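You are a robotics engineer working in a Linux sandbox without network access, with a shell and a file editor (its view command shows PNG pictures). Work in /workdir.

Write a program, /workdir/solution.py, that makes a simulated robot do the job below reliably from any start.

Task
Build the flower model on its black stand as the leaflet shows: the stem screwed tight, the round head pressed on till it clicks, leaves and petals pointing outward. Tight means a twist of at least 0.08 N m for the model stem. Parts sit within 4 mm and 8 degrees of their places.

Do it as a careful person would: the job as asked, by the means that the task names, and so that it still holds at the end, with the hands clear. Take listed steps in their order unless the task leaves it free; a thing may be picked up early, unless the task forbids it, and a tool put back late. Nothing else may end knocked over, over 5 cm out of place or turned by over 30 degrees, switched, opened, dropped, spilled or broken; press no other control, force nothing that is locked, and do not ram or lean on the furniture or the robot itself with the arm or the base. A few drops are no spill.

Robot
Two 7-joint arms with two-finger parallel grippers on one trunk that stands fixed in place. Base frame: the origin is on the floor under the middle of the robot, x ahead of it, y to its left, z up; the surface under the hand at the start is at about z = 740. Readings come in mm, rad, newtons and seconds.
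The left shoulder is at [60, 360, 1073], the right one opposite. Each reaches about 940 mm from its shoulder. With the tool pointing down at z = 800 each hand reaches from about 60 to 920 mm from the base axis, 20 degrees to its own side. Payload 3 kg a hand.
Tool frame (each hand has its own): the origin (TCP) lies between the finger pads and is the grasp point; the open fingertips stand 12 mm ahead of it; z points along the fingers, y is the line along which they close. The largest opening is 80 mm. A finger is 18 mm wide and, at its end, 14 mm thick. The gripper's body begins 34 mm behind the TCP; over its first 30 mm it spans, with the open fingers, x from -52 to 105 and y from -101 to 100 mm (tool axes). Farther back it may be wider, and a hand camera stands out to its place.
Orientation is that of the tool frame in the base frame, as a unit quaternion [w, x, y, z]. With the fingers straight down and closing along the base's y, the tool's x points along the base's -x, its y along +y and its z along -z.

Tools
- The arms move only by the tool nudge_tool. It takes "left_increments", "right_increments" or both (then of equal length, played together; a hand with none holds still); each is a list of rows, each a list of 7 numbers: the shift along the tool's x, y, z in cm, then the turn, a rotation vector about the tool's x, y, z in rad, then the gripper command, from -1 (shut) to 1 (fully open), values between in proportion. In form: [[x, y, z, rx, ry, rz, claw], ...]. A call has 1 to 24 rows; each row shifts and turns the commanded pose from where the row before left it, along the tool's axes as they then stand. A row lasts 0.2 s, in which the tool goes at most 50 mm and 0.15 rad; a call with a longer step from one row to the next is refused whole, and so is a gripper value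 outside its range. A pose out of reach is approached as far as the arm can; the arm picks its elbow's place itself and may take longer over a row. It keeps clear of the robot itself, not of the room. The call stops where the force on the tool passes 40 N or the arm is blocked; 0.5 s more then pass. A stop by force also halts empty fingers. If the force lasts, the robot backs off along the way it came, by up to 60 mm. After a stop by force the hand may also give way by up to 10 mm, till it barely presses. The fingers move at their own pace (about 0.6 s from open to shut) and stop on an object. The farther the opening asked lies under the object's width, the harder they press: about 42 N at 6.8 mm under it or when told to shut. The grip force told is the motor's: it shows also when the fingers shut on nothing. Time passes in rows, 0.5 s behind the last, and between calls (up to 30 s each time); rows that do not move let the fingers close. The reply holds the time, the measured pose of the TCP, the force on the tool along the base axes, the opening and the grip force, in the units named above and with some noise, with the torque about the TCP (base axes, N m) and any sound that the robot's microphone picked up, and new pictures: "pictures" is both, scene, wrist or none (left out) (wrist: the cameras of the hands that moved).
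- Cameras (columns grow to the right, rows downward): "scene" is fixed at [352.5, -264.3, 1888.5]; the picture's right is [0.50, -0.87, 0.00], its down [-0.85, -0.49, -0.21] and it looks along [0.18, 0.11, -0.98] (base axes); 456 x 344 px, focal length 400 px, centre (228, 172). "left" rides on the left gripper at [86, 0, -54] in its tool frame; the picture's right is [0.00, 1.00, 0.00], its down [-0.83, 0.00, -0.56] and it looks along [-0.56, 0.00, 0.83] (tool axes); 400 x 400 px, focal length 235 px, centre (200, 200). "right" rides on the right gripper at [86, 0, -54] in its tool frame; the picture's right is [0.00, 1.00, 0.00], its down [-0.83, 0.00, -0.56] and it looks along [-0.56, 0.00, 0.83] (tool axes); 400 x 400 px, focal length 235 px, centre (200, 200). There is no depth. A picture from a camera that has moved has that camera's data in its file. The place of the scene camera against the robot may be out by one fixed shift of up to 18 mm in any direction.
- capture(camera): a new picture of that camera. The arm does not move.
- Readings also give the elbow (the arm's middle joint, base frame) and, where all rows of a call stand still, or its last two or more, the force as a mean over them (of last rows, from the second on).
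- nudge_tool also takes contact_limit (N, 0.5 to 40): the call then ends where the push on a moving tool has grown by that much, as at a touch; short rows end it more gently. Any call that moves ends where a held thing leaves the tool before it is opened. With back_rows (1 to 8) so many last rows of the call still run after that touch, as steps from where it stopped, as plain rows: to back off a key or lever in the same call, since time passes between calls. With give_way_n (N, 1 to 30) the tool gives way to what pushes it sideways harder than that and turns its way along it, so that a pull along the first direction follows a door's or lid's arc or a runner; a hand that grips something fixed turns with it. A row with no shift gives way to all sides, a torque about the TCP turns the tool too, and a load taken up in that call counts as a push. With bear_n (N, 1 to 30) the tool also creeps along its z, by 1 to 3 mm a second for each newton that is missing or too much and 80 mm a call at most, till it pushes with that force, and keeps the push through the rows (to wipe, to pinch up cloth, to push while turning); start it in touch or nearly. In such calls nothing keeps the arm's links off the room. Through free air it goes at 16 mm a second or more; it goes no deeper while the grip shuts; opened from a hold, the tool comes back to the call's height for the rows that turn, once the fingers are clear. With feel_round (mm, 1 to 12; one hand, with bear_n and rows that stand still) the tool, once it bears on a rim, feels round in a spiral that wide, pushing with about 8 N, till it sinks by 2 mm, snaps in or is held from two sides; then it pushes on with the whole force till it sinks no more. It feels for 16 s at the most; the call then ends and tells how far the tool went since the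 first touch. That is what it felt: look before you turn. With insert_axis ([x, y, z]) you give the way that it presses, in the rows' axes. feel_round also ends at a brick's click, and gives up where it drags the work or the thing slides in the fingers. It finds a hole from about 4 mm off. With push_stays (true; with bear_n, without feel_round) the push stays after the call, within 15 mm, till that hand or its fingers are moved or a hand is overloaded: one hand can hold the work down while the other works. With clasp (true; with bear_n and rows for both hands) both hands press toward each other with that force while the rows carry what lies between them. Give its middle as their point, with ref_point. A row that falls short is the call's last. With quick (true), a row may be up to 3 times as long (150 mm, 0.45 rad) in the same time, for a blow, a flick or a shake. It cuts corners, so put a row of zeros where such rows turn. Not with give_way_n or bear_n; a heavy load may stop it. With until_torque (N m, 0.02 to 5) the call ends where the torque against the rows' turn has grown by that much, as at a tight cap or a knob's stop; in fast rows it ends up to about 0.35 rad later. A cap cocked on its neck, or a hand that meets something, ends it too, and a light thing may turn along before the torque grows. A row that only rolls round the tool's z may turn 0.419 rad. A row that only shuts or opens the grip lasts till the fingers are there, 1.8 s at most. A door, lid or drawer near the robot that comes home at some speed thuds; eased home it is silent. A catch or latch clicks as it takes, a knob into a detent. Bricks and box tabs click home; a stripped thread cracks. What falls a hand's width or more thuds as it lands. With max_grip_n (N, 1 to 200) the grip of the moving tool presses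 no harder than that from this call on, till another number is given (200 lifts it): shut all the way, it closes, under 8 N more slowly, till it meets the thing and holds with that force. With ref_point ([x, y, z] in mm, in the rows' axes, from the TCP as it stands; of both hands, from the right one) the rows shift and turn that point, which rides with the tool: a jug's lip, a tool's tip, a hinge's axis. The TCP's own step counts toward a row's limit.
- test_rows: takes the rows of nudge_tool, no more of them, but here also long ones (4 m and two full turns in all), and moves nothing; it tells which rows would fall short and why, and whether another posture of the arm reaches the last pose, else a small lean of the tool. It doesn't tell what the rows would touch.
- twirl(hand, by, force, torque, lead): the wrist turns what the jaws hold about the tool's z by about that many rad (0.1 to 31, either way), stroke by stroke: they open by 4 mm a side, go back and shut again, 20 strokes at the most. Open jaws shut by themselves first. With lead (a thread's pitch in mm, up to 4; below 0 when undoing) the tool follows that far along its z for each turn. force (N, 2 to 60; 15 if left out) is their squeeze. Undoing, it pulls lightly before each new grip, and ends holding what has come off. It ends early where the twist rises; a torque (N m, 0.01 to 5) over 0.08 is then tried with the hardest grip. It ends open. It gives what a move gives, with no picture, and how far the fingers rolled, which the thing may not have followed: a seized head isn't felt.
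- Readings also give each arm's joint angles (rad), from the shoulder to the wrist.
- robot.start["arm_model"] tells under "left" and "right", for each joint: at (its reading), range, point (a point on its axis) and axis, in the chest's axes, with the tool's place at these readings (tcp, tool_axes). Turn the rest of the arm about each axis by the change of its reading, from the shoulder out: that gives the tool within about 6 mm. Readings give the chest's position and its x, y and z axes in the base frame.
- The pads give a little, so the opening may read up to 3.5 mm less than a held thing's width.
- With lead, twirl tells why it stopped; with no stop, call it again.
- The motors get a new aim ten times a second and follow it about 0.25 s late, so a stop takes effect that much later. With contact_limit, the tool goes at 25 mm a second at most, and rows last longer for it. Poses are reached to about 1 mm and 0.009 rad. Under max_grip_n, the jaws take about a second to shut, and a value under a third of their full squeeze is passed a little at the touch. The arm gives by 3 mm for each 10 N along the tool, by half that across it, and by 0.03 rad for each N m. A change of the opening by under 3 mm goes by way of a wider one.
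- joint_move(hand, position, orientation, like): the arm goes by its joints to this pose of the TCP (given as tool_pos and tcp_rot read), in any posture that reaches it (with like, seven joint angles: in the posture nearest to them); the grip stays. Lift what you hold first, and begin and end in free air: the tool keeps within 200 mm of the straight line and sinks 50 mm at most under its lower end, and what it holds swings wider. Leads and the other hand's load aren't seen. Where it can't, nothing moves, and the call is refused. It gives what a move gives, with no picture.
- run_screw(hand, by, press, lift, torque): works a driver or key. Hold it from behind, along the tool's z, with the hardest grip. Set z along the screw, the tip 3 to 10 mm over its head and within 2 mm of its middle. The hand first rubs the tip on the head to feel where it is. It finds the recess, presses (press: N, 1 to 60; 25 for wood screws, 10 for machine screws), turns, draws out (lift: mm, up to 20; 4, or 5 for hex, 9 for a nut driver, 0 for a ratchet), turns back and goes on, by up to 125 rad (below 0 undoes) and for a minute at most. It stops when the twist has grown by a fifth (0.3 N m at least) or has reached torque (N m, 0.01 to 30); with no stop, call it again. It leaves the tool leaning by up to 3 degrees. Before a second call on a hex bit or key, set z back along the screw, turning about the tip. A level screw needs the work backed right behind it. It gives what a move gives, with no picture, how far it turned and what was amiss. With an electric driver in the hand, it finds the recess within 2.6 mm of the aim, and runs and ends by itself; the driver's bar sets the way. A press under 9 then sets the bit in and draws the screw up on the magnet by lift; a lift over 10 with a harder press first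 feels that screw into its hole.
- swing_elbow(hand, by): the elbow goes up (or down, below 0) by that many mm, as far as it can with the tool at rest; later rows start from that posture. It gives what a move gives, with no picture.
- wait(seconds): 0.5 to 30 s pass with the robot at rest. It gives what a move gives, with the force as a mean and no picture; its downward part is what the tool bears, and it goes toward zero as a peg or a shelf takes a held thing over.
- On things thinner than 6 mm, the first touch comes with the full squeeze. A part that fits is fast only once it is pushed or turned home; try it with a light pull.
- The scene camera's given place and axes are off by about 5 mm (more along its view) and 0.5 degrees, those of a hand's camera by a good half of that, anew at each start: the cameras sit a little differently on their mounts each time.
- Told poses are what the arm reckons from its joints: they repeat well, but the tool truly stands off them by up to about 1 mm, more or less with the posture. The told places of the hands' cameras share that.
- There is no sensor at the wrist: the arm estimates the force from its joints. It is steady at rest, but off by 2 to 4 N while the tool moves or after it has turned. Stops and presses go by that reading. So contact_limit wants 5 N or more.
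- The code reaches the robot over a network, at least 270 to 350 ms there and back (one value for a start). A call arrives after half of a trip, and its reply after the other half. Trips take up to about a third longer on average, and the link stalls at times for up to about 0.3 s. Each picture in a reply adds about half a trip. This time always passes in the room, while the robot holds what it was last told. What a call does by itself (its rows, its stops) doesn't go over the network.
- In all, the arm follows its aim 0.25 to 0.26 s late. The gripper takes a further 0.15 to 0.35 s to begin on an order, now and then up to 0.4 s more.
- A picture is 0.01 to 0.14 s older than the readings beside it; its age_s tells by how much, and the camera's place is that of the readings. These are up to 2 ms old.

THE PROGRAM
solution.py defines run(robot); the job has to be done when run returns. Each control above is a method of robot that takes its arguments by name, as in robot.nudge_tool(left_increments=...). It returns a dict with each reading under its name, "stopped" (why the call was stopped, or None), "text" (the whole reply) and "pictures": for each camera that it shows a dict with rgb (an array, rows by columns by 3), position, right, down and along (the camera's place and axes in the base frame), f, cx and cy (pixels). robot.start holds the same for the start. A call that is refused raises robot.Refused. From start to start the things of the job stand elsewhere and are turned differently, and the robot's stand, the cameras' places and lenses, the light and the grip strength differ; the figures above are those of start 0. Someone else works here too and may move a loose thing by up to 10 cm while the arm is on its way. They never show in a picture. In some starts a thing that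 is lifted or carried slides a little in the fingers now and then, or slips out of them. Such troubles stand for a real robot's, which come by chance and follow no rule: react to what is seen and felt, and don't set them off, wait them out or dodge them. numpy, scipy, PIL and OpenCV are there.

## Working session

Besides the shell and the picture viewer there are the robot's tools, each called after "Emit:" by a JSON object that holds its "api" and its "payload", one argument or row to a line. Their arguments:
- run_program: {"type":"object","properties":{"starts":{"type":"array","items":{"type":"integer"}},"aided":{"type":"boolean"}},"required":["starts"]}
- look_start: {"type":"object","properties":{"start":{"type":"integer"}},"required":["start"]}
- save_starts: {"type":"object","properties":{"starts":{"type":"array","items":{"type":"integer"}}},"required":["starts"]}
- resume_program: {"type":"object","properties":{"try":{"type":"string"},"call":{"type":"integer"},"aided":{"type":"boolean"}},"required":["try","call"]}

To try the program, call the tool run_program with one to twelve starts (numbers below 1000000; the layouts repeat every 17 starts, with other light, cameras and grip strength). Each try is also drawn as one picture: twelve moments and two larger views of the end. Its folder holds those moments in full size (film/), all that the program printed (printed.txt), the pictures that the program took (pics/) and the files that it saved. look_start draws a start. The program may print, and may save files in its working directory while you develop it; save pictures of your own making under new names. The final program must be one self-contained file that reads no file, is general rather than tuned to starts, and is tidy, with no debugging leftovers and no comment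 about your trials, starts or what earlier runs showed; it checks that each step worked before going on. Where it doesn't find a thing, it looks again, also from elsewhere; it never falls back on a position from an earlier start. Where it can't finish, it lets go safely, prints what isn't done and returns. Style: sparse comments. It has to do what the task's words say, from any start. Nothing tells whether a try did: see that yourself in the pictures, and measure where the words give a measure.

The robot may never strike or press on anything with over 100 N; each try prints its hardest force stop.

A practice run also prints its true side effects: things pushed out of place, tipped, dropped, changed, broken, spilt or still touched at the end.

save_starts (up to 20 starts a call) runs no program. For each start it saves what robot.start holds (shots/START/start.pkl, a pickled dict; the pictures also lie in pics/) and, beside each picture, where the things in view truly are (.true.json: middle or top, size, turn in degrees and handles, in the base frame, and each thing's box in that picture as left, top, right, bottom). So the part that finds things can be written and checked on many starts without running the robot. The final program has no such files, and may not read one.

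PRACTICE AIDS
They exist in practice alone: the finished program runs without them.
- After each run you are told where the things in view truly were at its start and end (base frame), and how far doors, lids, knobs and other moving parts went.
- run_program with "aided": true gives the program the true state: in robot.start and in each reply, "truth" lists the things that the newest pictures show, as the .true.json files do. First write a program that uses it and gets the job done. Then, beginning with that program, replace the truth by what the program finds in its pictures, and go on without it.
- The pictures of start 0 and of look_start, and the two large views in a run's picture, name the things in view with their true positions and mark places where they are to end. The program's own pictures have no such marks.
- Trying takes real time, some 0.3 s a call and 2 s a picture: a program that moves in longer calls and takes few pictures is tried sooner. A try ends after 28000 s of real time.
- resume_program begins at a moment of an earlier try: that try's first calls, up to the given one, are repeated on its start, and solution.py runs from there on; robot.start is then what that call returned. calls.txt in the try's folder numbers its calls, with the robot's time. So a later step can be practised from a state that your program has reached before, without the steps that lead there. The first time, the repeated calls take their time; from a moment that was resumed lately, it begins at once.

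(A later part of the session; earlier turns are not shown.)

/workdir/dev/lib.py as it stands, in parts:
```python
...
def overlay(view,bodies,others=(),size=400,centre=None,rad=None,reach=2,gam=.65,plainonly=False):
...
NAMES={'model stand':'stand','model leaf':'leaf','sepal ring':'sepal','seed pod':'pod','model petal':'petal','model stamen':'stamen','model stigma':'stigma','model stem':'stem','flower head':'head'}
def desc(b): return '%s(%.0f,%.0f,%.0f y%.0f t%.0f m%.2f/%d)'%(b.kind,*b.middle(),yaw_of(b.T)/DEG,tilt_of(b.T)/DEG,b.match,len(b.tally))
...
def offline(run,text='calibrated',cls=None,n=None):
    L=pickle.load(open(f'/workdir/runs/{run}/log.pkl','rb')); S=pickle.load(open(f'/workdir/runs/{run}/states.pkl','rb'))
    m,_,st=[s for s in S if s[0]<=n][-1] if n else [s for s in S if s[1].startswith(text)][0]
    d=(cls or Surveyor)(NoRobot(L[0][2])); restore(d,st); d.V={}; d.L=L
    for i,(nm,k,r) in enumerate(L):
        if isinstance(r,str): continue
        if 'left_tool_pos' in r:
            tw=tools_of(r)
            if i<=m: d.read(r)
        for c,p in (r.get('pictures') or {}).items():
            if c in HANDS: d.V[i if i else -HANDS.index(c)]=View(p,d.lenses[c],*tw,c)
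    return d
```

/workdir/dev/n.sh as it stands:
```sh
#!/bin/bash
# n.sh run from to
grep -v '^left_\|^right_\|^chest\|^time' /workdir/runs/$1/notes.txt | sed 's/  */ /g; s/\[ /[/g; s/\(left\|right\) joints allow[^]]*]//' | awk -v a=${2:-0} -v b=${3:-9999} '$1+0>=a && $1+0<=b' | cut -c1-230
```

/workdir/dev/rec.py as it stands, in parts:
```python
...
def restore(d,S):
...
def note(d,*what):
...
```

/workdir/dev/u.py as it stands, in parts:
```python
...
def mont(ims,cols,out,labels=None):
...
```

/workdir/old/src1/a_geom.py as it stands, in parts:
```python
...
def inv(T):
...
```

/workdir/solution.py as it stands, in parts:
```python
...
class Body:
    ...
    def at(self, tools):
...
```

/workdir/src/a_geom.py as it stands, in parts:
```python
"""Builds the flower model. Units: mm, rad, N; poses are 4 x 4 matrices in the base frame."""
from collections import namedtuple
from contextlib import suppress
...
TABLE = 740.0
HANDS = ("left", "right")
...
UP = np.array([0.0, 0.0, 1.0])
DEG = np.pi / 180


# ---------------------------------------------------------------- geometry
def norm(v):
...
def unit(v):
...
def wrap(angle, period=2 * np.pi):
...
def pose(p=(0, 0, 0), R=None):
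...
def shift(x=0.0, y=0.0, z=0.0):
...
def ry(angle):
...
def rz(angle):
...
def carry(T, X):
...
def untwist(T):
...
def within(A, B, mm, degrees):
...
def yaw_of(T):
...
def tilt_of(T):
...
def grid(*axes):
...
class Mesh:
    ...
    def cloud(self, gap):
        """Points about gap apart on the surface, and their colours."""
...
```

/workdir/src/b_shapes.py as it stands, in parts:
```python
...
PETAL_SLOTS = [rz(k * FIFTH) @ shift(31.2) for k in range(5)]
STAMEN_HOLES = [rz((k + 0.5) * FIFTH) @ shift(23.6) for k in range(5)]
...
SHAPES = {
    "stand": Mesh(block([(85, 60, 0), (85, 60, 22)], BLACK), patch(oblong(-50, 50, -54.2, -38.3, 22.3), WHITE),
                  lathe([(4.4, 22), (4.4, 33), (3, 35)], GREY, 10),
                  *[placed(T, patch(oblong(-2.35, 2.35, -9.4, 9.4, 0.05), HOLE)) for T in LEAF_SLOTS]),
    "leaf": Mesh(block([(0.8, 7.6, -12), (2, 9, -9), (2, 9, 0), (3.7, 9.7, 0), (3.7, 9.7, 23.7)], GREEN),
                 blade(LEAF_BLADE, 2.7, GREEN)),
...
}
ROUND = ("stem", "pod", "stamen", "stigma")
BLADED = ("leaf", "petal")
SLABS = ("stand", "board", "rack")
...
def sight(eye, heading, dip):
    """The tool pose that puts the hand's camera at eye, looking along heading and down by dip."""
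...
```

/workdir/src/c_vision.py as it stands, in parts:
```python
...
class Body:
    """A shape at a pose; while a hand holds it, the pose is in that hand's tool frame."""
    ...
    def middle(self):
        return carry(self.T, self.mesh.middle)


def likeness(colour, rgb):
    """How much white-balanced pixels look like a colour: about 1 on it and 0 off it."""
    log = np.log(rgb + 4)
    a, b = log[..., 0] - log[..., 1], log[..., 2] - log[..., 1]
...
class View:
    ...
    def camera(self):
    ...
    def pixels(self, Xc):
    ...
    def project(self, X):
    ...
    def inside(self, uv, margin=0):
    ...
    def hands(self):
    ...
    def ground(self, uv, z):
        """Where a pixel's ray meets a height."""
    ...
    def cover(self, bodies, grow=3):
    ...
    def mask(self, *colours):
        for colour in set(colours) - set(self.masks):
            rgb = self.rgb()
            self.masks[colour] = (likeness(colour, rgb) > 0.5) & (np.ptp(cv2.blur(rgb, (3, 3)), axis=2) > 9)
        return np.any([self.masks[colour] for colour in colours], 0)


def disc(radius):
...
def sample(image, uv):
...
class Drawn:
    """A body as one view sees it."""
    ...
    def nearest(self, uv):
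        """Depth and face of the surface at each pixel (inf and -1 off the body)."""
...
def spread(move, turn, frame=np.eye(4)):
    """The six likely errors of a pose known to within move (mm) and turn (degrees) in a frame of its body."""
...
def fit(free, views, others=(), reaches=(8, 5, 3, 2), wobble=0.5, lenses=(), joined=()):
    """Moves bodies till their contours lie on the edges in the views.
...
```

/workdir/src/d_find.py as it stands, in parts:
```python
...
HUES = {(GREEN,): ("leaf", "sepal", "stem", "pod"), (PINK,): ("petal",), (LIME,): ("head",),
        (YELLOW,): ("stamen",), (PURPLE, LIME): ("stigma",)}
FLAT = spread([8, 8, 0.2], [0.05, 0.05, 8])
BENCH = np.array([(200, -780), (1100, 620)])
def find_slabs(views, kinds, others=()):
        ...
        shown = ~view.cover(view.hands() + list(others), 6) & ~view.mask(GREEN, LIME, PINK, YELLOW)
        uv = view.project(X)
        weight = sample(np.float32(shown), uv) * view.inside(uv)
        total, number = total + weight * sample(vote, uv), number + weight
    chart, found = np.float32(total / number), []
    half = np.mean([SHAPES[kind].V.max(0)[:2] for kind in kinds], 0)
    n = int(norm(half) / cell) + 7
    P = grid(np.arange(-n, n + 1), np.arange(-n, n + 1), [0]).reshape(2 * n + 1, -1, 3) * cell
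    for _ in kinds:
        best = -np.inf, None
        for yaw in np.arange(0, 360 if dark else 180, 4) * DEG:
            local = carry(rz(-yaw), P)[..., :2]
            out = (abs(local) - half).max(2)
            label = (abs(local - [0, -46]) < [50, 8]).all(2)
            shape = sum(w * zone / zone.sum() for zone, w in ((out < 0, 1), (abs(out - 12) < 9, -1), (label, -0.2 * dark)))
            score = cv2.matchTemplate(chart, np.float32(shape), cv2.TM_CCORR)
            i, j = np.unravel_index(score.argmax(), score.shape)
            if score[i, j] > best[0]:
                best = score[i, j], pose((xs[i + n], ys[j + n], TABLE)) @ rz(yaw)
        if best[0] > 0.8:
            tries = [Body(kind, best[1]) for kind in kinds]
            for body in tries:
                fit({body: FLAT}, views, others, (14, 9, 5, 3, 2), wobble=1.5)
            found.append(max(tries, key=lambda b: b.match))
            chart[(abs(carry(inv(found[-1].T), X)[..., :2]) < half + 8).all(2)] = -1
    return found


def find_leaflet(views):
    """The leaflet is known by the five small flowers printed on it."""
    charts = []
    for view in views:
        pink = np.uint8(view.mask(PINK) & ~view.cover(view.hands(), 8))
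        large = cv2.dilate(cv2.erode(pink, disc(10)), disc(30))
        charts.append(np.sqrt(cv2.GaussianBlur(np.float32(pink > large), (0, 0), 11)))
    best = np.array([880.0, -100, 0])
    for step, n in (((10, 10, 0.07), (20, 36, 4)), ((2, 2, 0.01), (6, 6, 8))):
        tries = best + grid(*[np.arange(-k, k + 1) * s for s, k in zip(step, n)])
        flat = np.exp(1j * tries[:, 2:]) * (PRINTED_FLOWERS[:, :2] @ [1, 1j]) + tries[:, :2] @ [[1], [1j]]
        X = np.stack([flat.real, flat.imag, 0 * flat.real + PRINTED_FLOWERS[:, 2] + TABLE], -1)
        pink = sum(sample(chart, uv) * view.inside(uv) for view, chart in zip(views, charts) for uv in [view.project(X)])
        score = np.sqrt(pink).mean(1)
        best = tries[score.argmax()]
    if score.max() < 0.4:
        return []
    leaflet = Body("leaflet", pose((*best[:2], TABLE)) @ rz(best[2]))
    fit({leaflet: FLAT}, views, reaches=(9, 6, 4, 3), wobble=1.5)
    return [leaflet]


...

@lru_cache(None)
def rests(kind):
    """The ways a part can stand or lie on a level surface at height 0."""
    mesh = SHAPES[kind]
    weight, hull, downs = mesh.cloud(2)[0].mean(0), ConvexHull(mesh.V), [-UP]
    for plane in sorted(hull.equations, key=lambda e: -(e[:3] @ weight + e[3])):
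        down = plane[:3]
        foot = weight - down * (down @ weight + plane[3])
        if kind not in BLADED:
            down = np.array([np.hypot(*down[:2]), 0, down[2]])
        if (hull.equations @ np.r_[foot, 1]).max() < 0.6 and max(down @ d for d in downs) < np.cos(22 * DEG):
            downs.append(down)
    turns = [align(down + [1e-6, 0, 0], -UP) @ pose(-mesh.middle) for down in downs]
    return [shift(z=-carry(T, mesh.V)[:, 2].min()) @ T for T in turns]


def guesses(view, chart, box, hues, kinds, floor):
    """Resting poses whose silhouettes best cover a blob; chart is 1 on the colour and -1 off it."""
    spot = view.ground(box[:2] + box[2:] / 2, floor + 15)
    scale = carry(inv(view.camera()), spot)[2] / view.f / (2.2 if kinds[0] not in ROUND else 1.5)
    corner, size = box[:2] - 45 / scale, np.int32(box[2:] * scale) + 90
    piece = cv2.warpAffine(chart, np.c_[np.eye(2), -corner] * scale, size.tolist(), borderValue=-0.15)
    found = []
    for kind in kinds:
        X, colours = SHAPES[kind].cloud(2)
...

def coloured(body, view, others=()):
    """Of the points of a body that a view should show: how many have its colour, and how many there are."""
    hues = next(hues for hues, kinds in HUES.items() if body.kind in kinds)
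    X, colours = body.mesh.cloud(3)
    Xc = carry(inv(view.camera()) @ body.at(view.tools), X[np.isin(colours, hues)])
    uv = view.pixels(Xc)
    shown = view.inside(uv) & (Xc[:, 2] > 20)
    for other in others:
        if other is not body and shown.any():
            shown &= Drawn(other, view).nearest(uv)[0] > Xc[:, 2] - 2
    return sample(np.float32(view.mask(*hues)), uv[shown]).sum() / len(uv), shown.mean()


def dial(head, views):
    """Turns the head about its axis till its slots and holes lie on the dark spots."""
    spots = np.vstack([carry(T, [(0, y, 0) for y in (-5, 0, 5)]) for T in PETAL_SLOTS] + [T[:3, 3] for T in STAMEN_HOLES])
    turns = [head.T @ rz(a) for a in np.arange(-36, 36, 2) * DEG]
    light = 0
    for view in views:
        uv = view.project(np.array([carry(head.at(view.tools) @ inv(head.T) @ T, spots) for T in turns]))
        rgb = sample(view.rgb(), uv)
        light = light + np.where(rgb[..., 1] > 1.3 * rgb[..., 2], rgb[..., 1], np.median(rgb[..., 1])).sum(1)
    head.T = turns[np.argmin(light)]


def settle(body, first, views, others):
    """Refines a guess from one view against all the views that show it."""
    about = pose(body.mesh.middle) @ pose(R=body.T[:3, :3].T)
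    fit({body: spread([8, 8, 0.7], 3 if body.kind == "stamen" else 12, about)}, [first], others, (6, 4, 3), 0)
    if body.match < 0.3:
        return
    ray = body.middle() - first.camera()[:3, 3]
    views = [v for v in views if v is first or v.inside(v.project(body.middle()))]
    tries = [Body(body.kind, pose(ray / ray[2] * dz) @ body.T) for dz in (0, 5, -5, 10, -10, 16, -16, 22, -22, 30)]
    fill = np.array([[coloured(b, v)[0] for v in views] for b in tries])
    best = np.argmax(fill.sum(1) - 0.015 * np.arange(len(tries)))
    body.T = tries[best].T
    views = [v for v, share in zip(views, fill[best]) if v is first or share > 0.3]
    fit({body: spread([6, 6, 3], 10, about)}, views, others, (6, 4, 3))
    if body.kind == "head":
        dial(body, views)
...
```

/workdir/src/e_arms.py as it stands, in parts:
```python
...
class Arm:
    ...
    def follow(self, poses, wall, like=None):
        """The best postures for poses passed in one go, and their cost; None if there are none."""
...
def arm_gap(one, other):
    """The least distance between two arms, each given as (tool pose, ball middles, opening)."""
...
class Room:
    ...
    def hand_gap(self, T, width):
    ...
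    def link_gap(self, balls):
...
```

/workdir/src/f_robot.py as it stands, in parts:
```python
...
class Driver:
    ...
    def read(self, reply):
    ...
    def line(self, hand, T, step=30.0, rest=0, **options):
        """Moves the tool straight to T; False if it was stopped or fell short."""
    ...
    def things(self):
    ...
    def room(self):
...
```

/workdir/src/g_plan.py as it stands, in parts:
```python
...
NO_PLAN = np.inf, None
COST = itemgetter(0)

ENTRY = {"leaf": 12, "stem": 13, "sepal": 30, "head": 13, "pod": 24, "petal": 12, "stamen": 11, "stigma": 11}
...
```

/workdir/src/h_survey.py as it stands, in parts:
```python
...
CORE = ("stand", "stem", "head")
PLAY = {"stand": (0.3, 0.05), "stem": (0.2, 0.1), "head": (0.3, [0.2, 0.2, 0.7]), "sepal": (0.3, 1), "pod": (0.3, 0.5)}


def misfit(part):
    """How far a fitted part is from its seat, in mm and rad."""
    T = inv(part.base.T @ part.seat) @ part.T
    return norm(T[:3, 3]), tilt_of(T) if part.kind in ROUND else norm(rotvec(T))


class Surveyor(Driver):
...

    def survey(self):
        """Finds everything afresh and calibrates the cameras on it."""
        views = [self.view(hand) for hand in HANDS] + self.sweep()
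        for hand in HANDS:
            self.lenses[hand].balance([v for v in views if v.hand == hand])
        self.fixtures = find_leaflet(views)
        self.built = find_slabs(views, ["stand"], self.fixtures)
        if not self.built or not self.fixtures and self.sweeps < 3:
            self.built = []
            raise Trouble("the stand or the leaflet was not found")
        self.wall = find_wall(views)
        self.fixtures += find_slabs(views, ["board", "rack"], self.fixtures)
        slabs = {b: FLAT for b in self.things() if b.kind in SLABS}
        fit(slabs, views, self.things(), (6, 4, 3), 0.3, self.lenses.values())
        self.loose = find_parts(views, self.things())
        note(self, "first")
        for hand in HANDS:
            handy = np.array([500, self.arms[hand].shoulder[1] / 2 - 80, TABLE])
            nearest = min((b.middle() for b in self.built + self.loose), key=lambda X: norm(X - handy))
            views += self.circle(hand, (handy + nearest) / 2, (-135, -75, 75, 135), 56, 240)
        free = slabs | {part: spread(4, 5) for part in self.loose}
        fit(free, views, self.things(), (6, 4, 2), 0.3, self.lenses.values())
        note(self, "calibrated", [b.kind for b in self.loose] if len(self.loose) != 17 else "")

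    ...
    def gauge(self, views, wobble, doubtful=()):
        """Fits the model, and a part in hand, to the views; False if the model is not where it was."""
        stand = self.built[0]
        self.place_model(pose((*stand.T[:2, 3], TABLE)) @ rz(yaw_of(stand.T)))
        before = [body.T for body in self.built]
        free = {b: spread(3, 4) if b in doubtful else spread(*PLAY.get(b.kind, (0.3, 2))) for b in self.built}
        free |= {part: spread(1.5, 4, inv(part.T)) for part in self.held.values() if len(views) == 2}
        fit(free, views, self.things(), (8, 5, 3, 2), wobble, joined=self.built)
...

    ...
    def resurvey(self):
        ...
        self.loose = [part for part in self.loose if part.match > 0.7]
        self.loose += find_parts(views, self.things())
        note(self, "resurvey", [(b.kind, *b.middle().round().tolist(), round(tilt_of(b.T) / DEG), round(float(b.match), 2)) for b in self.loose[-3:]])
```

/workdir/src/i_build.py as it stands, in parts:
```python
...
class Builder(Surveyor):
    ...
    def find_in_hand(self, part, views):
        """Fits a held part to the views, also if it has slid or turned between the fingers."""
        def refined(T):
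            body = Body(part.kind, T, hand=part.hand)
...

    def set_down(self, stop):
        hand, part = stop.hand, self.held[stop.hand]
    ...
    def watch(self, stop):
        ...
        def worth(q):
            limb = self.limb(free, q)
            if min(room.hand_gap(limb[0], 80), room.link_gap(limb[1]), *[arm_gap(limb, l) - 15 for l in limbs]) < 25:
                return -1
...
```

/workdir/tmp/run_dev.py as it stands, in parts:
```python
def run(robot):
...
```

View /workdir/tmp/a.png

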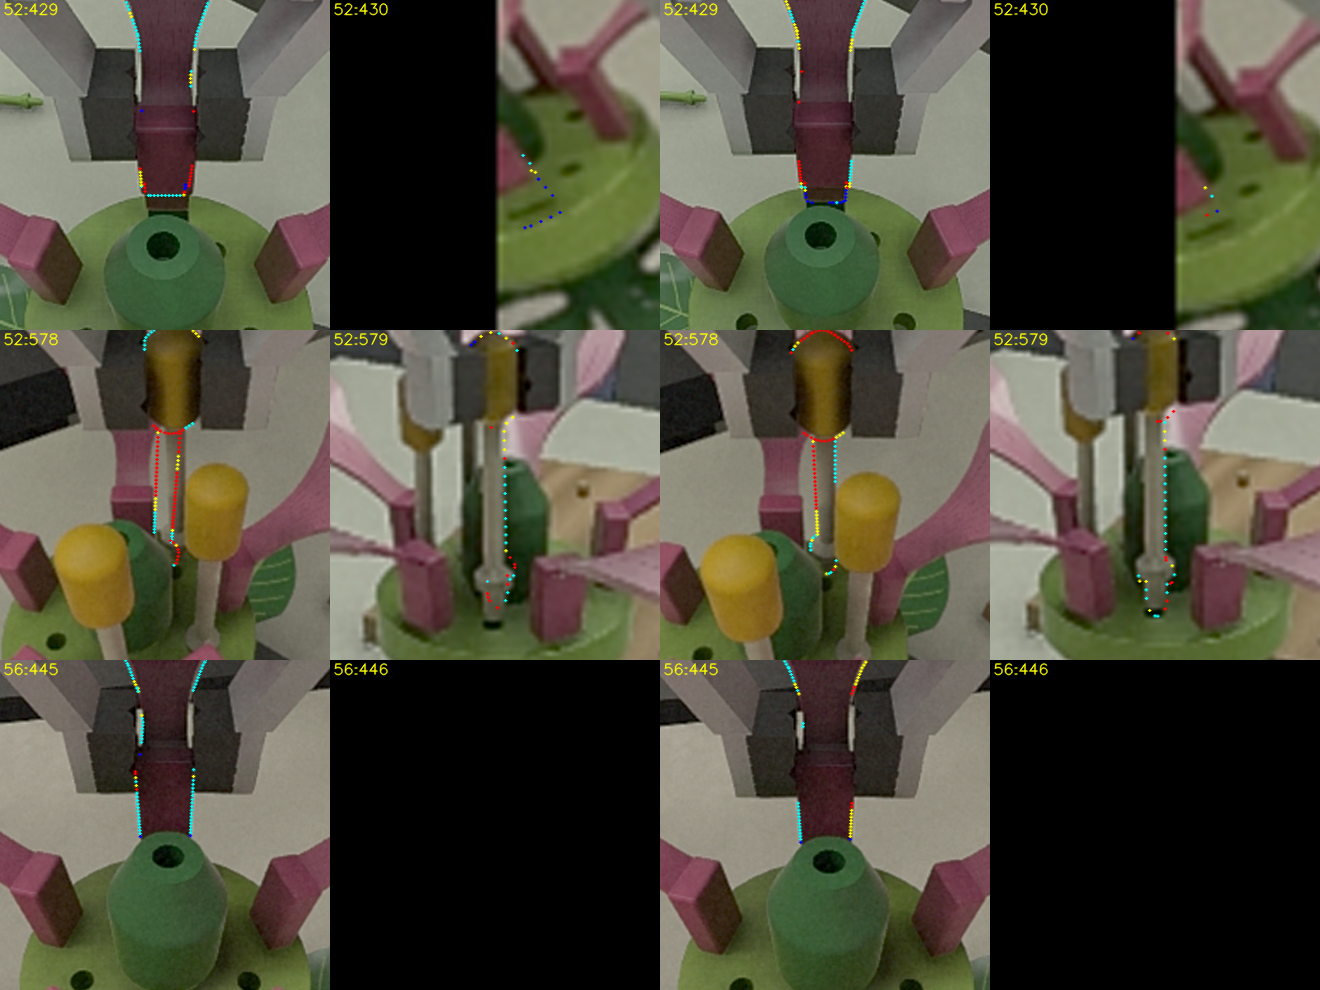

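```bash
cd /workdir && export OMP_NUM_THREADS=1 OPENBLAS_NUM_THREADS=1 && for r in 51 52 53 56 59; do dev/n.sh 010_start$r | grep watch | awk '{printf "%s/%s ",$4,$5}'; echo; done; cat > tmp/x.py <<'E'
exec(open('/workdir/dev/lib.py').read())
d=offline('010_start56',cls=Builder,n=442); self=d
print(d.held,d.wall)
hand='right'; free='left'; room=d.room(); part=d.held[hand]; middle=part.at(d.tools)[:3,3]-47*UP
limbs=[d.limb(hand)]; print(middle,d.tools[hand],d.joints)
for heading, dip, far in grid(np.arange(-150, 151, 30) * DEG, [28 * DEG, 42 * DEG], [230, 290]):
    eye = middle - far * (rz(heading) @ ry(dip))[:3, 0]
    found = self.arms[free].follow([sight(eye, heading, dip + 4 * DEG)], self.wall)
    if found:
        limb=self.limb(free,found[0][0])
        print(round(heading/DEG),round(dip/DEG),far,round(found[1],1),np.round([room.hand_gap(limb[0], 80), room.link_gap(limb[1]), *[arm_gap(limb, l) - 15 for l in limbs]]))
E
python tmp/x.py; dev/n.sh 010_start56 436 442
```

```text
0.56/0.51 0.55/0.00 0.00/0.00 0.60/0.00 0.49/0.49 0.55/0.00 0.27/-1.20 0.53/0.50 0.69/0.56 0.59/0.59 0.39/0.00 0.82/0.55 0.68/0.00 0.57/0.00 0.43/0.00 0.56/-1.20 0.39/0.39 0.54/0.54 0.70/0.70 0.00/0.00 
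0.70/0.70 0.88/0.88 0.74/0.74 0.72/0.00 0.38/0.26 0.62/0.00 0.42/0.42 0.46/0.00 0.76/0.76 0.76/0.00 0.22/0.22 0.52/0.00 0.62/0.00 0.64/0.64 0.48/-1.20 0.27/0.00 0.41/0.41 0.49/0.49 0.00/0.00 0.70/0.00 
1.06/-1.20 0.79/0.79 0.00/0.00 0.81/0.00 0.45/0.34 0.77/0.00 0.00/0.00 0.77/0.00 
0.66/0.66 0.88/0.88 0.55/-1.20 0.60/0.00 0.44/0.44 0.54/0.47 0.00/0.00 0.00/0.00 0.58/0.58 0.61/0.15 0.00/0.00 0.37/0.00 0.69/0.69 0.42/0.42 0.55/0.55 
0.91/0.79 0.80/0.80 0.81/0.00 0.85/0.85 0.61/0.59 0.27/0.00 0.54/0.00 0.69/0.23 0.86/0.86 0.87/0.00 0.53/-1.20 0.55/0.00 0.45/0.00 0.64/0.00 0.56/0.56 0.55/0.55 0.52/0.00 0.00/0.00 0.35/0.00 0.47/-1.20 0.70/0.55 
{'right': <__main__.Body object at 0x7fed75ca47d0>} 539.0
[ 607.16 -125.45  896.86] [[   0.97   -0.24   -0.08  608.3 ]
 [  -0.23   -0.97    0.03 -126.3 ]
 [  -0.09   -0.01   -1.    974.  ]
 [   0.      0.      0.      1.  ]] {'left': array([ 0.16, -0.23,  0.09,  2.42,  0.1 ,  1.26,  0.2 ]), 'right': array([ 0.42,  0.28, -0.03,  1.95,  0.09,  0.98, -2.57])}
-150 42 230.0 0.8 [ 35. 163. -48.]
-120 28 230.0 0.1 [ 34. 147. -17.]
-120 28 290.0 0.1 [ 35. 141.  11.]
-120 42 230.0 0.0 [ 35. 151. -60.]
-120 42 290.0 0.0 [ 35. 144.  -2.]
-90 28 230.0 0.1 [ 32. 136. -23.]
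-90 28 290.0 0.1 [ 35. 125.  21.]
-90 42 230.0 0.0 [ 35. 143. -57.]
-90 42 290.0 0.0 [ 35. 132.  -3.]
-60 28 230.0 0.0 [ 35. 130.   0.]
-60 28 290.0 0.0 [ 35. 116.  37.]
-60 42 230.0 0.0 [ 35. 138. -52.]
-60 42 290.0 0.0 [ 35. 123. -27.]
-30 28 230.0 0.0 [ 35. 131. -31.]
-30 28 290.0 0.1 [ 35. 116.   7.]
-30 42 230.0 0.0 [ 35. 138. -97.]
-30 42 290.0 0.0 [ 35. 126. -67.]
0 28 230.0 0.1 [ 35. 142. -45.]
0 28 290.0 0.2 [ 35. 133. -27.]
0 42 230.0 0.1 [ 35. 148. -86.]
0 42 290.0 0.1 [ 35. 137. -88.]
30 28 230.0 0.2 [ 35. 169. -33.]
30 28 290.0 0.3 [ 35. 169. -43.]
30 42 230.0 0.1 [ 35. 162. -95.]
30 42 290.0 0.1 [ 35. 159. -89.]
60 28 230.0 4.0 [ 32. 206. -23.]
60 42 230.0 1.4 [ 35. 187. -66.]
440 849s watch 0.00 0.00
442 849s in hand 0.85 136 [1.2 -0.28 0.57 -0.27 -3.9 -0.24]
442 849s measure [[117, 136], [192, 192, 38, 38], [], [196, 206]] grip [1.34 -0.28 0.65 -0.25 -4.23 -0.22]
442 849s off [0.65 -0.6 55.47 0.03 -4.36 -0.01] gap 7.23
```

```bash
cd /workdir && export OMP_NUM_THREADS=1 OPENBLAS_NUM_THREADS=1 && python - <<'E'
p='/workdir/src/d_find.py'; s=open(p).read()
a=s.index("    for _ in kinds:\n        best = -np.inf"); b=s.index("def find_leaflet")
s=s[:a]+'''    for _ in kinds:
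        peaks = []
        for yaw in np.arange(0, 360, 4) * DEG:
            local = carry(rz(-yaw), P)[..., :2]
            out = (abs(local) - half).max(2)
            label = (abs(local - [0, -46]) < [50, 8]).all(2)
            zones = (out < 0, 1), (abs(out - 12) < 9, -1), (label, -0.2 * dark)
            score = cv2.matchTemplate(chart, np.float32(sum(w * zone / zone.sum() for zone, w in zones)), cv2.TM_CCORR)
            i, j = np.unravel_index(score.argmax(), score.shape)
            peaks.append((score[i, j], pose((xs[i + n], ys[j + n], TABLE)) @ rz(yaw)))
        score, T = max(peaks, key=FIRST)
        if score > 0.7:
            turned = max([peak for peak in peaks if not within(peak[1], T, np.inf, 135)], key=FIRST)[1]
            tries = [Body(kind, P) for kind in kinds for P in (T, turned)[:1 + dark]]
            for body in tries:
                fit({body: FLAT}, views, others, (14, 9, 5, 3, 2), wobble=1.5)
            found.append(max(tries, key=lambda b: b.match))
            chart[(abs(carry(inv(found[-1].T), X)[..., :2]) < half + 8).all(2)] = -1
    return found


'''+s[b:]
a=s.index("def guesses"); b=s.index("def coloured")
s=s[:a]+'''def leanings(kind):
    """Poses of a part that lies with one side up on something."""
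    turns = [ry(22 * DEG) @ rz(side * DEG) @ rest for rest in rests(kind) for side in range(0, 360, 60)]
    return rests(kind) + [grounded(SHAPES[kind], T) for T in turns]


def guesses(view, chart, box, kinds, poses, floor):
    """Of the poses, turned and shifted, those whose silhouettes best cover a blob; chart is 1 on it and -1 off it."""
    spot = view.ground(box[:2] + box[2:] / 2, floor + 15)
    scale = carry(inv(view.camera()), spot)[2] / view.f / (2.2 if kinds[0] not in ROUND else 1.5)
    corner, size = box[:2] - 45 / scale, np.int32(box[2:] * scale) + 90
    piece = cv2.warpAffine(chart, np.c_[np.eye(2), -corner] * scale, size.tolist(), borderValue=-0.15)
    found = []
    for kind in kinds:
        X = painted(kind, 2)
        for rest in poses(kind):
            upright, turned = abs(rest[2, 2]) > 0.99 and kind not in BLADED, []
            for yaw in np.arange(0, 72 if upright else 360, 12) * DEG:
                T = pose((*spot[:2], floor)) @ rz(yaw) @ rest
                middle = view.ground(box[:2] + box[2:] / 2, carry(T, X.mean(0))[2])
                T = pose(middle - carry(T, X.mean(0))) @ T
                uv = view.project(carry(T, X))
                cells = np.int32((uv - uv.min(0)) * scale + 1.5)
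                if (cells.max(0) + 2 <= size).all():
                    shape = np.zeros(cells.max(0)[::-1] + 2, np.float32)
                    shape[cells[:, 1], cells[:, 0]] = 1
                    _, score, _, at = cv2.minMaxLoc(cv2.matchTemplate(piece, shape, cv2.TM_CCORR))
                    moved = view.ground(view.project(middle) + corner + np.add(at, 1) / scale - uv.min(0), middle[2])
                    if score > 0.15 * shape.sum():
                        turned.append((score, yaw, Body(kind, pose(moved - middle) @ T)))
            turned.sort(key=FIRST, reverse=True)
            found += turned[:1] + [t for t in turned if abs(wrap(t[1] - turned[0][1])) > 1.5][:1]
    found.sort(key=FIRST, reverse=True)
    return [body for score, _, body in found[:30] if score > 0.5 * found[0][0]]


'''+s[b:]
s=s.replace('''    return [shift(z=-carry(T, mesh.V)[:, 2].min()) @ T for T in turns]
''','''    return [grounded(mesh, T) for T in turns]
''')
s=s.replace('''@lru_cache(None)
def rests(kind):''','''def hues_of(kind):
    return next(hues for hues, kinds in HUES.items() if kind in kinds)


@lru_cache(None)
def painted(kind, gap):
    """Points on the coloured surface of a part."""
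    X, colours = SHAPES[kind].cloud(gap)
    return X[np.isin(colours, hues_of(kind))]


def grounded(mesh, T):
    return shift(z=-carry(T, mesh.V)[:, 2].min()) @ T


@lru_cache(None)
def rests(kind):''')
a=s.index("def coloured")
s=s[:a]+'''def coloured(body, view, others=()):
    """The shares of a body's points that have its colour in a view, and that the view should show."""
    Xc = carry(inv(view.camera()) @ body.at(view.tools), painted(body.kind, 3))
    uv = view.pixels(Xc)
    shown = view.inside(uv) & (Xc[:, 2] > 20)
    for other in others:
        if other is not body and shown.any():
            shown &= Drawn(other, view).nearest(uv)[0] > Xc[:, 2] - 2
    u, v = np.int32(uv[shown].T + 0.5)
    return np.array([view.mask(*hues_of(body.kind))[v, u].sum() / len(uv), shown.mean()])


def dial(head, views):
    """Turns the head about its axis till its slots and holes lie on the dark spots."""
    slots = [carry(T, [(0, y, 0) for y in (-5, 0, 5)]) for T in PETAL_SLOTS]
    spots = np.vstack(slots + [T[:3, 3] for T in STAMEN_HOLES])
    turns = [head.T @ rz(a) for a in np.arange(-36, 36, 2) * DEG]
    light = 0
    for view in views:
        rgb = sample(view.rgb(), view.project(np.array([carry(T, spots) for T in turns])))
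        light = light + np.where(rgb[..., 1] > 1.3 * rgb[..., 2], rgb[..., 1], np.median(rgb[..., 1])).sum(1)
    head.T = turns[np.argmin(light)]


def point(stamen, views):
    """Swings a lying stamen about its yellow end till its stalk lies on the pale line."""
    end, spots = pose(carry(stamen.T, 58 * UP)), grid([0], [0, -5, 5], range(-6, 44, 4)).reshape(3, -1, 3)
    turns = [end @ rz(a) @ inv(end) @ stamen.T for a in np.arange(0, 360, 3) * DEG]
    ridge = 0
    for view in views:
        blue = np.log(sample(view.rgb(), view.project(np.array([carry(T, spots) for T in turns])))[..., 2] + 4)
        ridge = ridge + np.clip(blue[:, 0] - blue[:, 1:].max(1), 0, 0.15).sum(1)
    stamen.T = turns[np.argmax(ridge)]


def sink(body, first, views):
    """Slides a body along a view's ray to where all views see most of its colour; tells how much each sees."""
    ray = body.middle() - first.camera()[:3, 3]
    tries = [Body(body.kind, pose(ray / ray[2] * dz) @ body.T) for dz in (0, 5, -5, 10, -10, 16, -16, 22, -22, 30)]
    fill = np.array([[coloured(b, view) for view in views] for b in tries])
    best = np.argmax(fill[..., 0].sum(1) - 0.015 * np.arange(len(tries)))
    body.T = tries[best].T
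    return fill[best]


def settle(body, first, views, others):
    """Refines a guess from one view against all the views that show it."""
    about = pose(body.mesh.middle) @ pose(R=body.T[:3, :3].T)
    if body.kind == "stamen" and tilt_of(body.T) > 1:
        point(body, views)
    fit({body: spread([8, 8, 0.7], 3 if body.kind == "stamen" else 12, about)}, [first], others, (6, 4, 3), 0)
    if body.match < 0.3:
        return
    views = [v for v, (share, _) in zip(views, sink(body, first, views)) if v is first or share > 0.3]
    fit({body: spread([6, 6, 3], 10, about)}, views, others, (6, 4, 3))
    if body.kind == "head":
        dial(body, views)
    fit({body: spread(2, 5, about)}, views, others, (3, 2))


def find_blobs(views, hues, hidden):
    """Patches of a colour, the best seen first: view, mask of all, mask of the one, its box and its place."""
    blobs = []
    for view in views:
        mask = cv2.morphologyEx(np.uint8(view.mask(*hues)), cv2.MORPH_CLOSE, disc(1)) & ~hidden[view]
        rim = cv2.dilate(np.uint8(hidden[view]), disc(2), borderValue=1) > 0
        n, labels, stats, middles = cv2.connectedComponentsWithStats(mask)
        for i in range(1, n):
            spot = view.ground(middles[i], TABLE + 20)
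            depth = carry(inv(view.camera()), spot)[2]
            if stats[i, 4] * (depth / view.f) ** 2 > 90 and (np.clip(spot[:2], *BENCH) == spot[:2]).all():
                blob = labels == i
                if cv2.erode(np.uint8(blob), disc(2)).any():
                    blobs.append((depth + 5 * (blob & rim).sum(), view, mask, blob, stats[i, :4], spot))
    return [blob[1:] for blob in sorted(blobs, key=FIRST)]


def find_parts(views, known, wanted, poses, least):
    """Explains the blobs that the known bodies leave by parts of the wanted kinds that match at least so well."""
    hidden = {view: view.cover(view.hands() + [b for b in known if b.kind not in SLABS], 4) for view in views}
    slabs, found = [b for b in known if b.kind in SLABS], []
    for hues, kinds in HUES.items():
        kinds = [kind for kind in kinds if kind in wanted]
        for view, mask, blob, box, spot in find_blobs(views, hues, hidden) if kinds else []:
            near = [v for v in views if v is view or v.inside(v.project(spot))]
            under = [b.mesh.V[4, 2] for b in slabs if (abs(carry(inv(b.T), spot)) < b.mesh.V.max(0))[:2].all()]
            while (blob & ~hidden[view]).sum() > 0.12 * blob.sum():
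                around = [b for b in known + found if norm(b.middle() - spot) < 260]
                chart = np.float32(np.where(hidden[view] | (mask > blob), -0.15, np.where(blob, 1, -1)))
                tries = guesses(view, chart, box, kinds, poses, TABLE + max(under, default=0))
                tries.sort(key=lambda b: sink(b, view, near).sum(0) @ [-1, 0.4] * len(painted(b.kind, 3)))
                for body in tries[:7]:
                    settle(body, view, near, around)
                    if body.match > 0.9 and body.kind in BLADED and len(body.tally) > 1:
                        break
                best = max(tries, key=Body.merit, default=None)
                if (not best or best.match < least or not (view.cover([best], 1) & blob & ~hidden[view]).any()
                        or sum(coloured(best, v, around + v.hands()) for v in near) @ [1, -0.5] < 0):
                    break
                found.append(best)
                for other in views:
                    hidden[other] |= other.cover([best])
    return found


'''
open(p,'w').write(s)
p='/workdir/src/c_vision.py'; s=open(p).read()
s=s.replace('''        return carry(self.T, self.mesh.middle)

''','''        return carry(self.T, self.mesh.middle)

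    def merit(self):
        return self.seen * self.match ** 3

''',1)
s=s.replace('''        for colour in set(colours) - set(self.masks):
            rgb = self.rgb()
            self.masks[colour] = (likeness(colour, rgb) > 0.5) & (np.ptp(cv2.blur(rgb, (3, 3)), axis=2) > 9)
        return np.any([self.masks[colour] for colour in colours], 0)
''','''        if colours not in self.masks:
            rgb = self.rgb()
            like = np.max([likeness(colour, rgb) for colour in colours], 0)
            self.masks[colours] = (like > 0.5) & (np.ptp(cv2.blur(rgb, (3, 3)), axis=2) > 9)
        return self.masks[colours]
''')
open(p,'w').write(s)
p='/workdir/src/a_geom.py'; s=open(p).read()
s=s.replace("DEG = np.pi / 180\n","DEG = np.pi / 180\nFIRST = itemgetter(0)\n").replace("from collections import namedtuple","from collections import Counter, namedtuple")
open(p,'w').write(s)
import re
for f in ('g_plan','h_survey','i_build'):
    p=f'/workdir/src/{f}.py'; s=open(p).read()
    s=s.replace("COST = itemgetter(0)\n","COST = FIRST\n"); open(p,'w').write(s)
p='/workdir/src/b_shapes.py'; s=open(p).read()
s=s.replace('ROUND = (','KIT = Counter(leaf=2, stem=1, sepal=1, head=1, pod=1, petal=5, stamen=5, stigma=1)\nROUND = (')
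open(p,'w').write(s)
p='/workdir/src/h_survey.py'; s=open(p).read()
s=s.replace('''    def survey(self):''','''    def missing(self):
        return KIT - Counter(body.kind for body in [*self.built, *self.loose, *self.held.values()])

    def search(self, views):
        """Adds the missing parts that the views show: first the plain cases, then those that lean or show poorly."""
        for poses, least in ((rests, 0.7), (leanings, 0.55)):
            if self.missing():
                self.loose += find_parts(views, self.things(), self.missing(), poses, least)

    def survey(self):''')
s=s.replace("        self.loose = find_parts(views, self.things())\n","        self.search(views)\n")
s=s.replace("        self.loose += find_parts(views, self.things())\n","        self.search(views)\n")
open(p,'w').write(s)
E
cat > dev/surv.py <<'E'
# surv.py pattern: redo the first survey of logged runs and compare with the layout's truth
exec(open('/workdir/dev/lib.py').read())
from multiprocessing import Pool
def truth(s):
    T={}
    for f in glob.glob(f'/workdir/shots/{s%17}/pics/*.true.json'):
        t=json.load(open(f)); t=t if isinstance(t,list) else t['things']
        for x in t: T[x['name'],tuple(x['centre'])]=x
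    return list(T.values())
def one(run):
    d=offline(run,cls=Builder,text='first'); n=[s[0] for s in pickle.load(open(f'/workdir/runs/{run}/states.pkl','rb')) if s[1].startswith('first')][0]
    views=[d.V[i] for i in d.V if 1<=i<=n]; self=d; t=time.time()
    for l in d.lenses.values(): l.T=np.eye(4)
    d.loose=[]; d.view=lambda h:views[HANDS.index(h)]; d.sweep=lambda:views[2:]; d.circle=lambda *a:[]
    d.survey(); bad=[]; B=d.built+d.loose
    for x in truth(int(run.split('start')[1])):
        k=next((v for n,v in NAMES.items() if x['name'].startswith(n)),None)
        if k:
            b=min([b for b in B if b.kind==k],key=lambda b:norm(b.middle()-x['centre']),default=None)
            if not b or norm(b.middle()-x['centre'])>6 or abs(tilt_of(b.T)/DEG-x['tilt'])>8 or k=='stand' and abs(wrap(yaw_of(b.T)-x['yaw']*DEG))>.05: bad.append((k,x['centre'],x['yaw'],x['tilt'],b and desc(b)))
    w=min(d.loose,key=lambda b:b.match)
    return '%s %.0fs n%d fix%d worst %s %.2f %s'%(run,time.time()-t,len(d.loose),len(d.fixtures),w.kind,w.match,bad)
R=sorted(os.path.basename(os.path.dirname(r)) for a in sys.argv[1:] for r in glob.glob(f'/workdir/runs/{a}*/states.pkl'))
for l in Pool(2).imap(one,R): print(l)
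E
python dev/surv.py 007 009 010
```

```text
007_start20 11s n17 fix3 worst stamen 0.81 []
007_start32 12s n17 fix3 worst stamen 0.84 []
009_start34 13s n17 fix3 worst leaf 0.84 [('sepal', [717.0, -401.0, 766.0], 0.0, 0, 'sepal(727,-399,766 y36 t0 m0.93/6)')]
009_start35 21s n17 fix3 worst stamen 0.81 [('sepal', [764.0, -289.0, 765.0], 28.0, 24, 'sepal(767,-282,764 y132 t24 m0.84/8)')]
009_start36 15s n17 fix3 worst leaf 0.80 [('leaf', [846.0, 369.0, 743.0], 69.0, 28, 'leaf(848,375,742 y71 t27 m0.80/5)'), ('sepal', [853.0, -360.0, 766.0], 148.0, 0, 'sepal(855,-354,766 y41 t1 m0.91/7)')]
009_start38 13s n17 fix3 worst stamen 0.79 [('sepal', [716.0, -297.0, 766.0], 40.0, 0, 'sepal(726,-296,766 y4 t0 m0.93/7)')]
009_start41 14s n17 fix3 worst stamen 0.81 [('sepal', [684.0, -274.0, 762.0], 65.0, 24, 'sepal(691,-268,760 y29 t24 m0.89/8)')]
010_start51 13s n17 fix3 worst stamen 0.88 [('sepal', [717.0, -401.0, 766.0], 0.0, 0, 'sepal(727,-397,766 y36 t0 m0.93/7)')]
010_start52 22s n17 fix3 worst sepal 0.81 []
010_start53 13s n17 fix3 worst stamen 0.82 []
010_start56 13s n17 fix3 worst stamen 0.84 [('sepal', [700.0, -408.0, 766.0], 87.0, 0, 'sepal(705,-399,766 y51 t0 m0.94/7)')]
010_start57 22s n17 fix3 worst sepal 0.81 []
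010_start59 12s n17 fix3 worst stamen 0.83 []
010_start64 27s n16 fix3 worst sepal 0.74 [('pod', [702.0, -198.0, 778.0], 88.0, 0, None)]
```

```bash
cd /workdir && export OMP_NUM_THREADS=1 OPENBLAS_NUM_THREADS=1 && sed -i "s/norm(b.middle()-x\['centre'\])>6 /norm(b.middle()-x['centre'])>(13 if k=='sepal' else 7) /" dev/surv.py && cat > tmp/x.py <<'E'
exec(open('/workdir/dev/lib.py').read())
d=offline('010_start64',cls=Builder,text='first')
V=[d.V[i] for i in d.V if 1<=i<=22]
old=settle
def settle(body,first,views,others):
    a=desc(body); old(body,first,views,others)
    if norm(body.middle()[:2]-(700,-198))<40 and V.index(first)==8: print(V.index(first),a,desc(body),body.seen,list(body.tally.values()) if tilt_of(body.T)<.3 else '',sum(coloured(body, v, others + v.hands()) for v in views))
find_parts(V,d.fixtures+d.built,['pod'],rests,.7)
print([desc(b) for b in d.fixtures],[untwist(l.T) for l in d.lenses.values()])
print([round(tilt_of(r)/DEG) for r in rests('sepal')],[round(tilt_of(r)/DEG) for r in rests('pod')])
d=offline('010_start64',cls=Builder);print([untwist(l.T) for l in d.lenses.values()])
E
python tmp/x.py
```

```text
8 pod(701,-196,778 y48 t0 m0.00/0) pod(702,-199,777 y47 t0 m0.88/6) 245 [(np.int64(34), 35), (np.int64(34), 41), (np.int64(49), 53), (np.int64(29), 45), (np.int64(44), 44), (np.int64(26), 27)] [2.66 5.97]
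['leaflet(997,-99,872 y3 t0 m0.00/0)', 'rack(696,242,749 y2 t0 m0.00/0)', 'board(708,-279,749 y176 t0 m0.00/0)'] [array([ 1.4 , -0.27,  2.03, -0.  , -0.  ,  0.  ]), array([-1.64,  1.69, -3.03,  0.  ,  0.  ,  0.  ])]
[0, 180, 90] [0, 90, 180]
[array([2.76, 0.66, 1.8 , 0.  , 0.  , 0.  ]), array([-0.59,  2.5 , -2.81,  0.  ,  0.  ,  0.  ])]
```

```bash
cd /workdir && export OMP_NUM_THREADS=1 OPENBLAS_NUM_THREADS=1 && python - <<'E'
p='/workdir/src/c_vision.py'; s=open(p).read()
s=s.replace('''            self.masks[colours] = (like > 0.5) & (np.ptp(cv2.blur(rgb, (3, 3)), axis=2) > 9)
''','''            sure = (like > 0.5) & (np.ptp(cv2.blur(rgb, (3, 3)), axis=2) > 9)
            self.masks[colours] = cv2.dilate(np.uint8(sure), disc(1)) > 0
''')
open(p,'w').write(s)
p='/workdir/src/d_find.py'; s=open(p).read()
s=s.replace("mask = cv2.morphologyEx(np.uint8(view.mask(*hues)), cv2.MORPH_CLOSE, disc(1)) & ~hidden[view]","mask = np.uint8(view.mask(*hues) & ~hidden[view])")
s=s.replace("if cv2.erode(np.uint8(blob), disc(2)).any():","if cv2.erode(np.uint8(blob), disc(3)).any():")
open(p,'w').write(s)

p='/workdir/src/i_build.py'; s=open(p).read()
a=s.index("        def refined(T):"); b=s.index("    def set_down")
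s=s[:a]+'''        def refined(T, give):
            body = Body(part.kind, T, hand=part.hand)
            for view in views:
                view.held = [body]
            fit({body: give * spread(*GRIP_PLAY, inv(T))}, views, self.things(), (4 + 2 * give, 4, 3, 2),
                [0 if view.hand == part.hand else 1.5 for view in views])
            return body

        best = refined(inv(part.grip.T), 1)
        if best.match < 0.75:
            slid = [Body(part.kind, shift(x, 0, z) @ ry(turn) @ inv(part.grip.T), hand=part.hand)
                    for x, z, turn in grid([0, -5, 5], [0, 5, 10, 16, -5], [0, -0.2, 0.2, -0.45, 0.45])]
            slid[1:] = sorted(slid[1:], key=lambda body: -sum(coloured(body, view)[0] for view in views))
            other = max([refined(body.T, 2.5) for body in slid[:9]], key=Body.merit)
            if other.match > max(best.match + 0.2, 0.6):
                best, part.grip = other, part.grip._replace(T=inv(other.T))
                note(self, "SLID", untwist(other.T @ inv(part.T)) * [1, 1, 1, 57, 57, 57])
        for view in views:
            view.held = [part]
        note(self, "in hand", best.match, best.seen, untwist(best.T @ part.grip.T) * [1, 1, 1, 57, 57, 57])
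        if best.match > 0.5:
            part.T = best.T

'''+s[b:]
s=s.replace("grid(np.arange(-150, 151, 30) * DEG, [28 * DEG, 42 * DEG], [230, 290])","grid(np.radians(range(-150, 151, 30)), np.radians([20, 30, 42]), [230, 290, 360])")
s=s.replace("arm_gap(limb, l) - 15 for l in limbs]) < 25:","arm_gap(limb, l) - 10 for l in limbs]) < 25:")
open(p,'w').write(s)
p='/workdir/src/h_survey.py'; s=open(p).read()
s=s.replace('''

def misfit''','''GRIP_PLAY = [1.2, 0.5, 1.2], [0.7, 2.5, 1.5]


def misfit''',1).replace('''(0.3, 0.5)}
GRIP''','''(0.3, 0.5)}
GRIP''')
s=s.replace("spread(1.5, 4, inv(part.T))","spread(*GRIP_PLAY, inv(part.T)) / 2")
open(p,'w').write(s)
E
sed -n 1,10p src/h_survey.py; python dev/surv.py 007 009 010; python dev/replay.py 010
```

```text
# ---------------------------------------------------------------- looking round

CORE = ("stand", "stem", "head")
PLAY = {"stand": (0.3, 0.05), "stem": (0.2, 0.1), "head": (0.3, [0.2, 0.2, 0.7]), "sepal": (0.3, 1), "pod": (0.3, 0.5)}
GRIP_PLAY = [1.2, 0.5, 1.2], [0.7, 2.5, 1.5]


def misfit(part):
    """How far a fitted part is from its seat, in mm and rad."""
    T = inv(part.base.T @ part.seat) @ part.T
007_start20 10s n17 fix3 worst stamen 0.80 []
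007_start32 11s n17 fix3 worst stamen 0.84 []
009_start34 14s n17 fix3 worst leaf 0.84 []
009_start35 23s n17 fix3 worst stamen 0.83 []
009_start36 14s n17 fix3 worst leaf 0.82 []
009_start38 14s n17 fix3 worst stamen 0.80 []
009_start41 13s n17 fix3 worst stamen 0.82 []
010_start51 14s n17 fix3 worst stamen 0.89 []
010_start52 24s n17 fix3 worst sepal 0.81 []
010_start53 13s n17 fix3 worst stamen 0.81 []
010_start56 13s n17 fix3 worst stamen 0.84 []
010_start57 24s n17 fix3 worst sepal 0.81 []
010_start59 13s n17 fix3 worst stamen 0.85 []
010_start64 21s n17 fix3 worst sepal 0.75 []
leaf    n 13 off [0.29 0.1  0.27] [0.49 0.37 0.41] hand [ 0.32  0.12 -0.42] [0.38 0.23 0.54] match 0.85 0.66
stem    n  3 off [0.11 0.04 4.91] [0.21 0.44 0.04] hand [ 0.26 -0.06  0.13] [0.11 0.36 0.3 ] match 0.94 0.90
sepal   n  5 off [ 0.03 -0.18  0.93] [0.16 0.37 0.23] hand [-0.61 -0.28  0.53] [0.52 0.08 0.42] match 0.90 0.84
head    n  5 off [ 0.24 -0.27 -1.19] [0.28 0.14 0.44] hand [-0.16 -0.12  0.28] [0.21 0.25 0.15] match 0.94 0.89
pod     n  5 off [-0.09  0.07  0.45] [0.19 0.25 0.08] hand [ 0.27 -0.22 -0.08] [0.58 0.2  0.42] match 0.86 0.81
petal   n 21 off [0.81 0.09 0.44] [1.43 0.37 2.18] hand [ 0.67  0.06 -0.8 ] [1.01 0.28 0.53] match 0.89 0.76
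stamen  n 14 off [ 0.55 -0.23  1.4 ] [1.65 0.82 2.72] hand [ 0.26 -0.07 -0.03] [0.66 0.2  0.52] match 0.87 0.73
stigma  n  3 off [-0.24 -0.2  -0.04] [0.34 0.28 0.33] hand [-0.29 -0.08 -0.87] [0.4  0.08 0.44] match 0.94 0.90
('stamen', '010_start51', 850, array([ 0.07, -2.69,  0.94, -1.55, -0.08,  0.47,  0.86]), '')
('petal', '010_start52', 430, array([-4.25,  1.14,  9.99, -1.29,  0.38,  0.43,  0.89]), '')
('stamen', '010_start52', 579, array([ 6.45,  0.47, 11.13,  0.39, -0.22, -1.22,  0.73]), '')
('petal', '010_start53', 258, array([ 3.38, -0.15, -0.75, -0.48, -0.22, -0.39,  0.86]), '')
('head', '010_start56', 189, array([-0.06, -0.18, -2.07, -0.18, -0.19,  0.18,  0.89]), '')
('petal', '010_start56', 280, array([ 2.59,  0.08, -0.56, -0.06, -0.2 , -0.26,  0.97]), '')
('petal', '010_start56', 446, array([ 2.21, -0.2 , -0.73, -0.38, -0.2 , -0.04,  0.92]), '')
```

```bash
cd /workdir && export OMP_NUM_THREADS=1 OPENBLAS_NUM_THREADS=1 && cat > tmp/x.py <<'E'
exec(open('/workdir/dev/lib.py').read())
# side views of petals/leaves: those where the block is seen large and along its y
C=[]
for run in ('010_start51','010_start52','010_start53','010_start56','010_start59'):
    d=offline(run,cls=Builder,n=99999); S=pickle.load(open(f'/workdir/runs/{run}/states.pkl','rb'))
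    for n,t,st in S:
        if not t.startswith(('look','seated','measure')): continue
        restore(d,st)
        for i in ((n,) if t.startswith('look') else (n-1,n)):
            v=d.V.get(i)
            if v is None: continue
            for b in d.loose+d.built:
                if b.kind in BLADED:
                    T=inv(v.camera())@b.T; X=carry(T,[0,0,10]); side=abs(unit(X)@T[:3,1])
                    if X[2]>30 and side>.8 and v.inside(v.pixels(X),40) and X[2]<190:
                        v.held=list(d.held.values()); O=d.things()
                        if coloured(b,v,O+v.hands())[1]>.85: C.append((b.kind,b in d.built,X[2]/side**3,run,i,v,b,O))
    L=d.lenses
ims=[];lab=[]
for kind,built,m in (('petal',True,4),('petal',False,4),('leaf',True,2),('leaf',False,2)):
    c=sorted([x for x in C if x[:2]==(kind,built)],key=lambda x:x[2]); print(kind,built,len(c))
    for x in c[:m*3:3]:
        v,b,O=x[5:]; fit({b:spread(1,3)},[v],O,(4,3,2),0)
        ims.append(overlay(v,[b],O,size=380,centre=carry(b.T,[25,0,22]),rad=55)); lab.append('%s %d'%(x[3][-2:],x[4]))
mont(ims,4,'tmp/a.png',lab)
E
python tmp/x.py
```

```text
petal True 2
petal False 0
leaf True 0
leaf False 0
```

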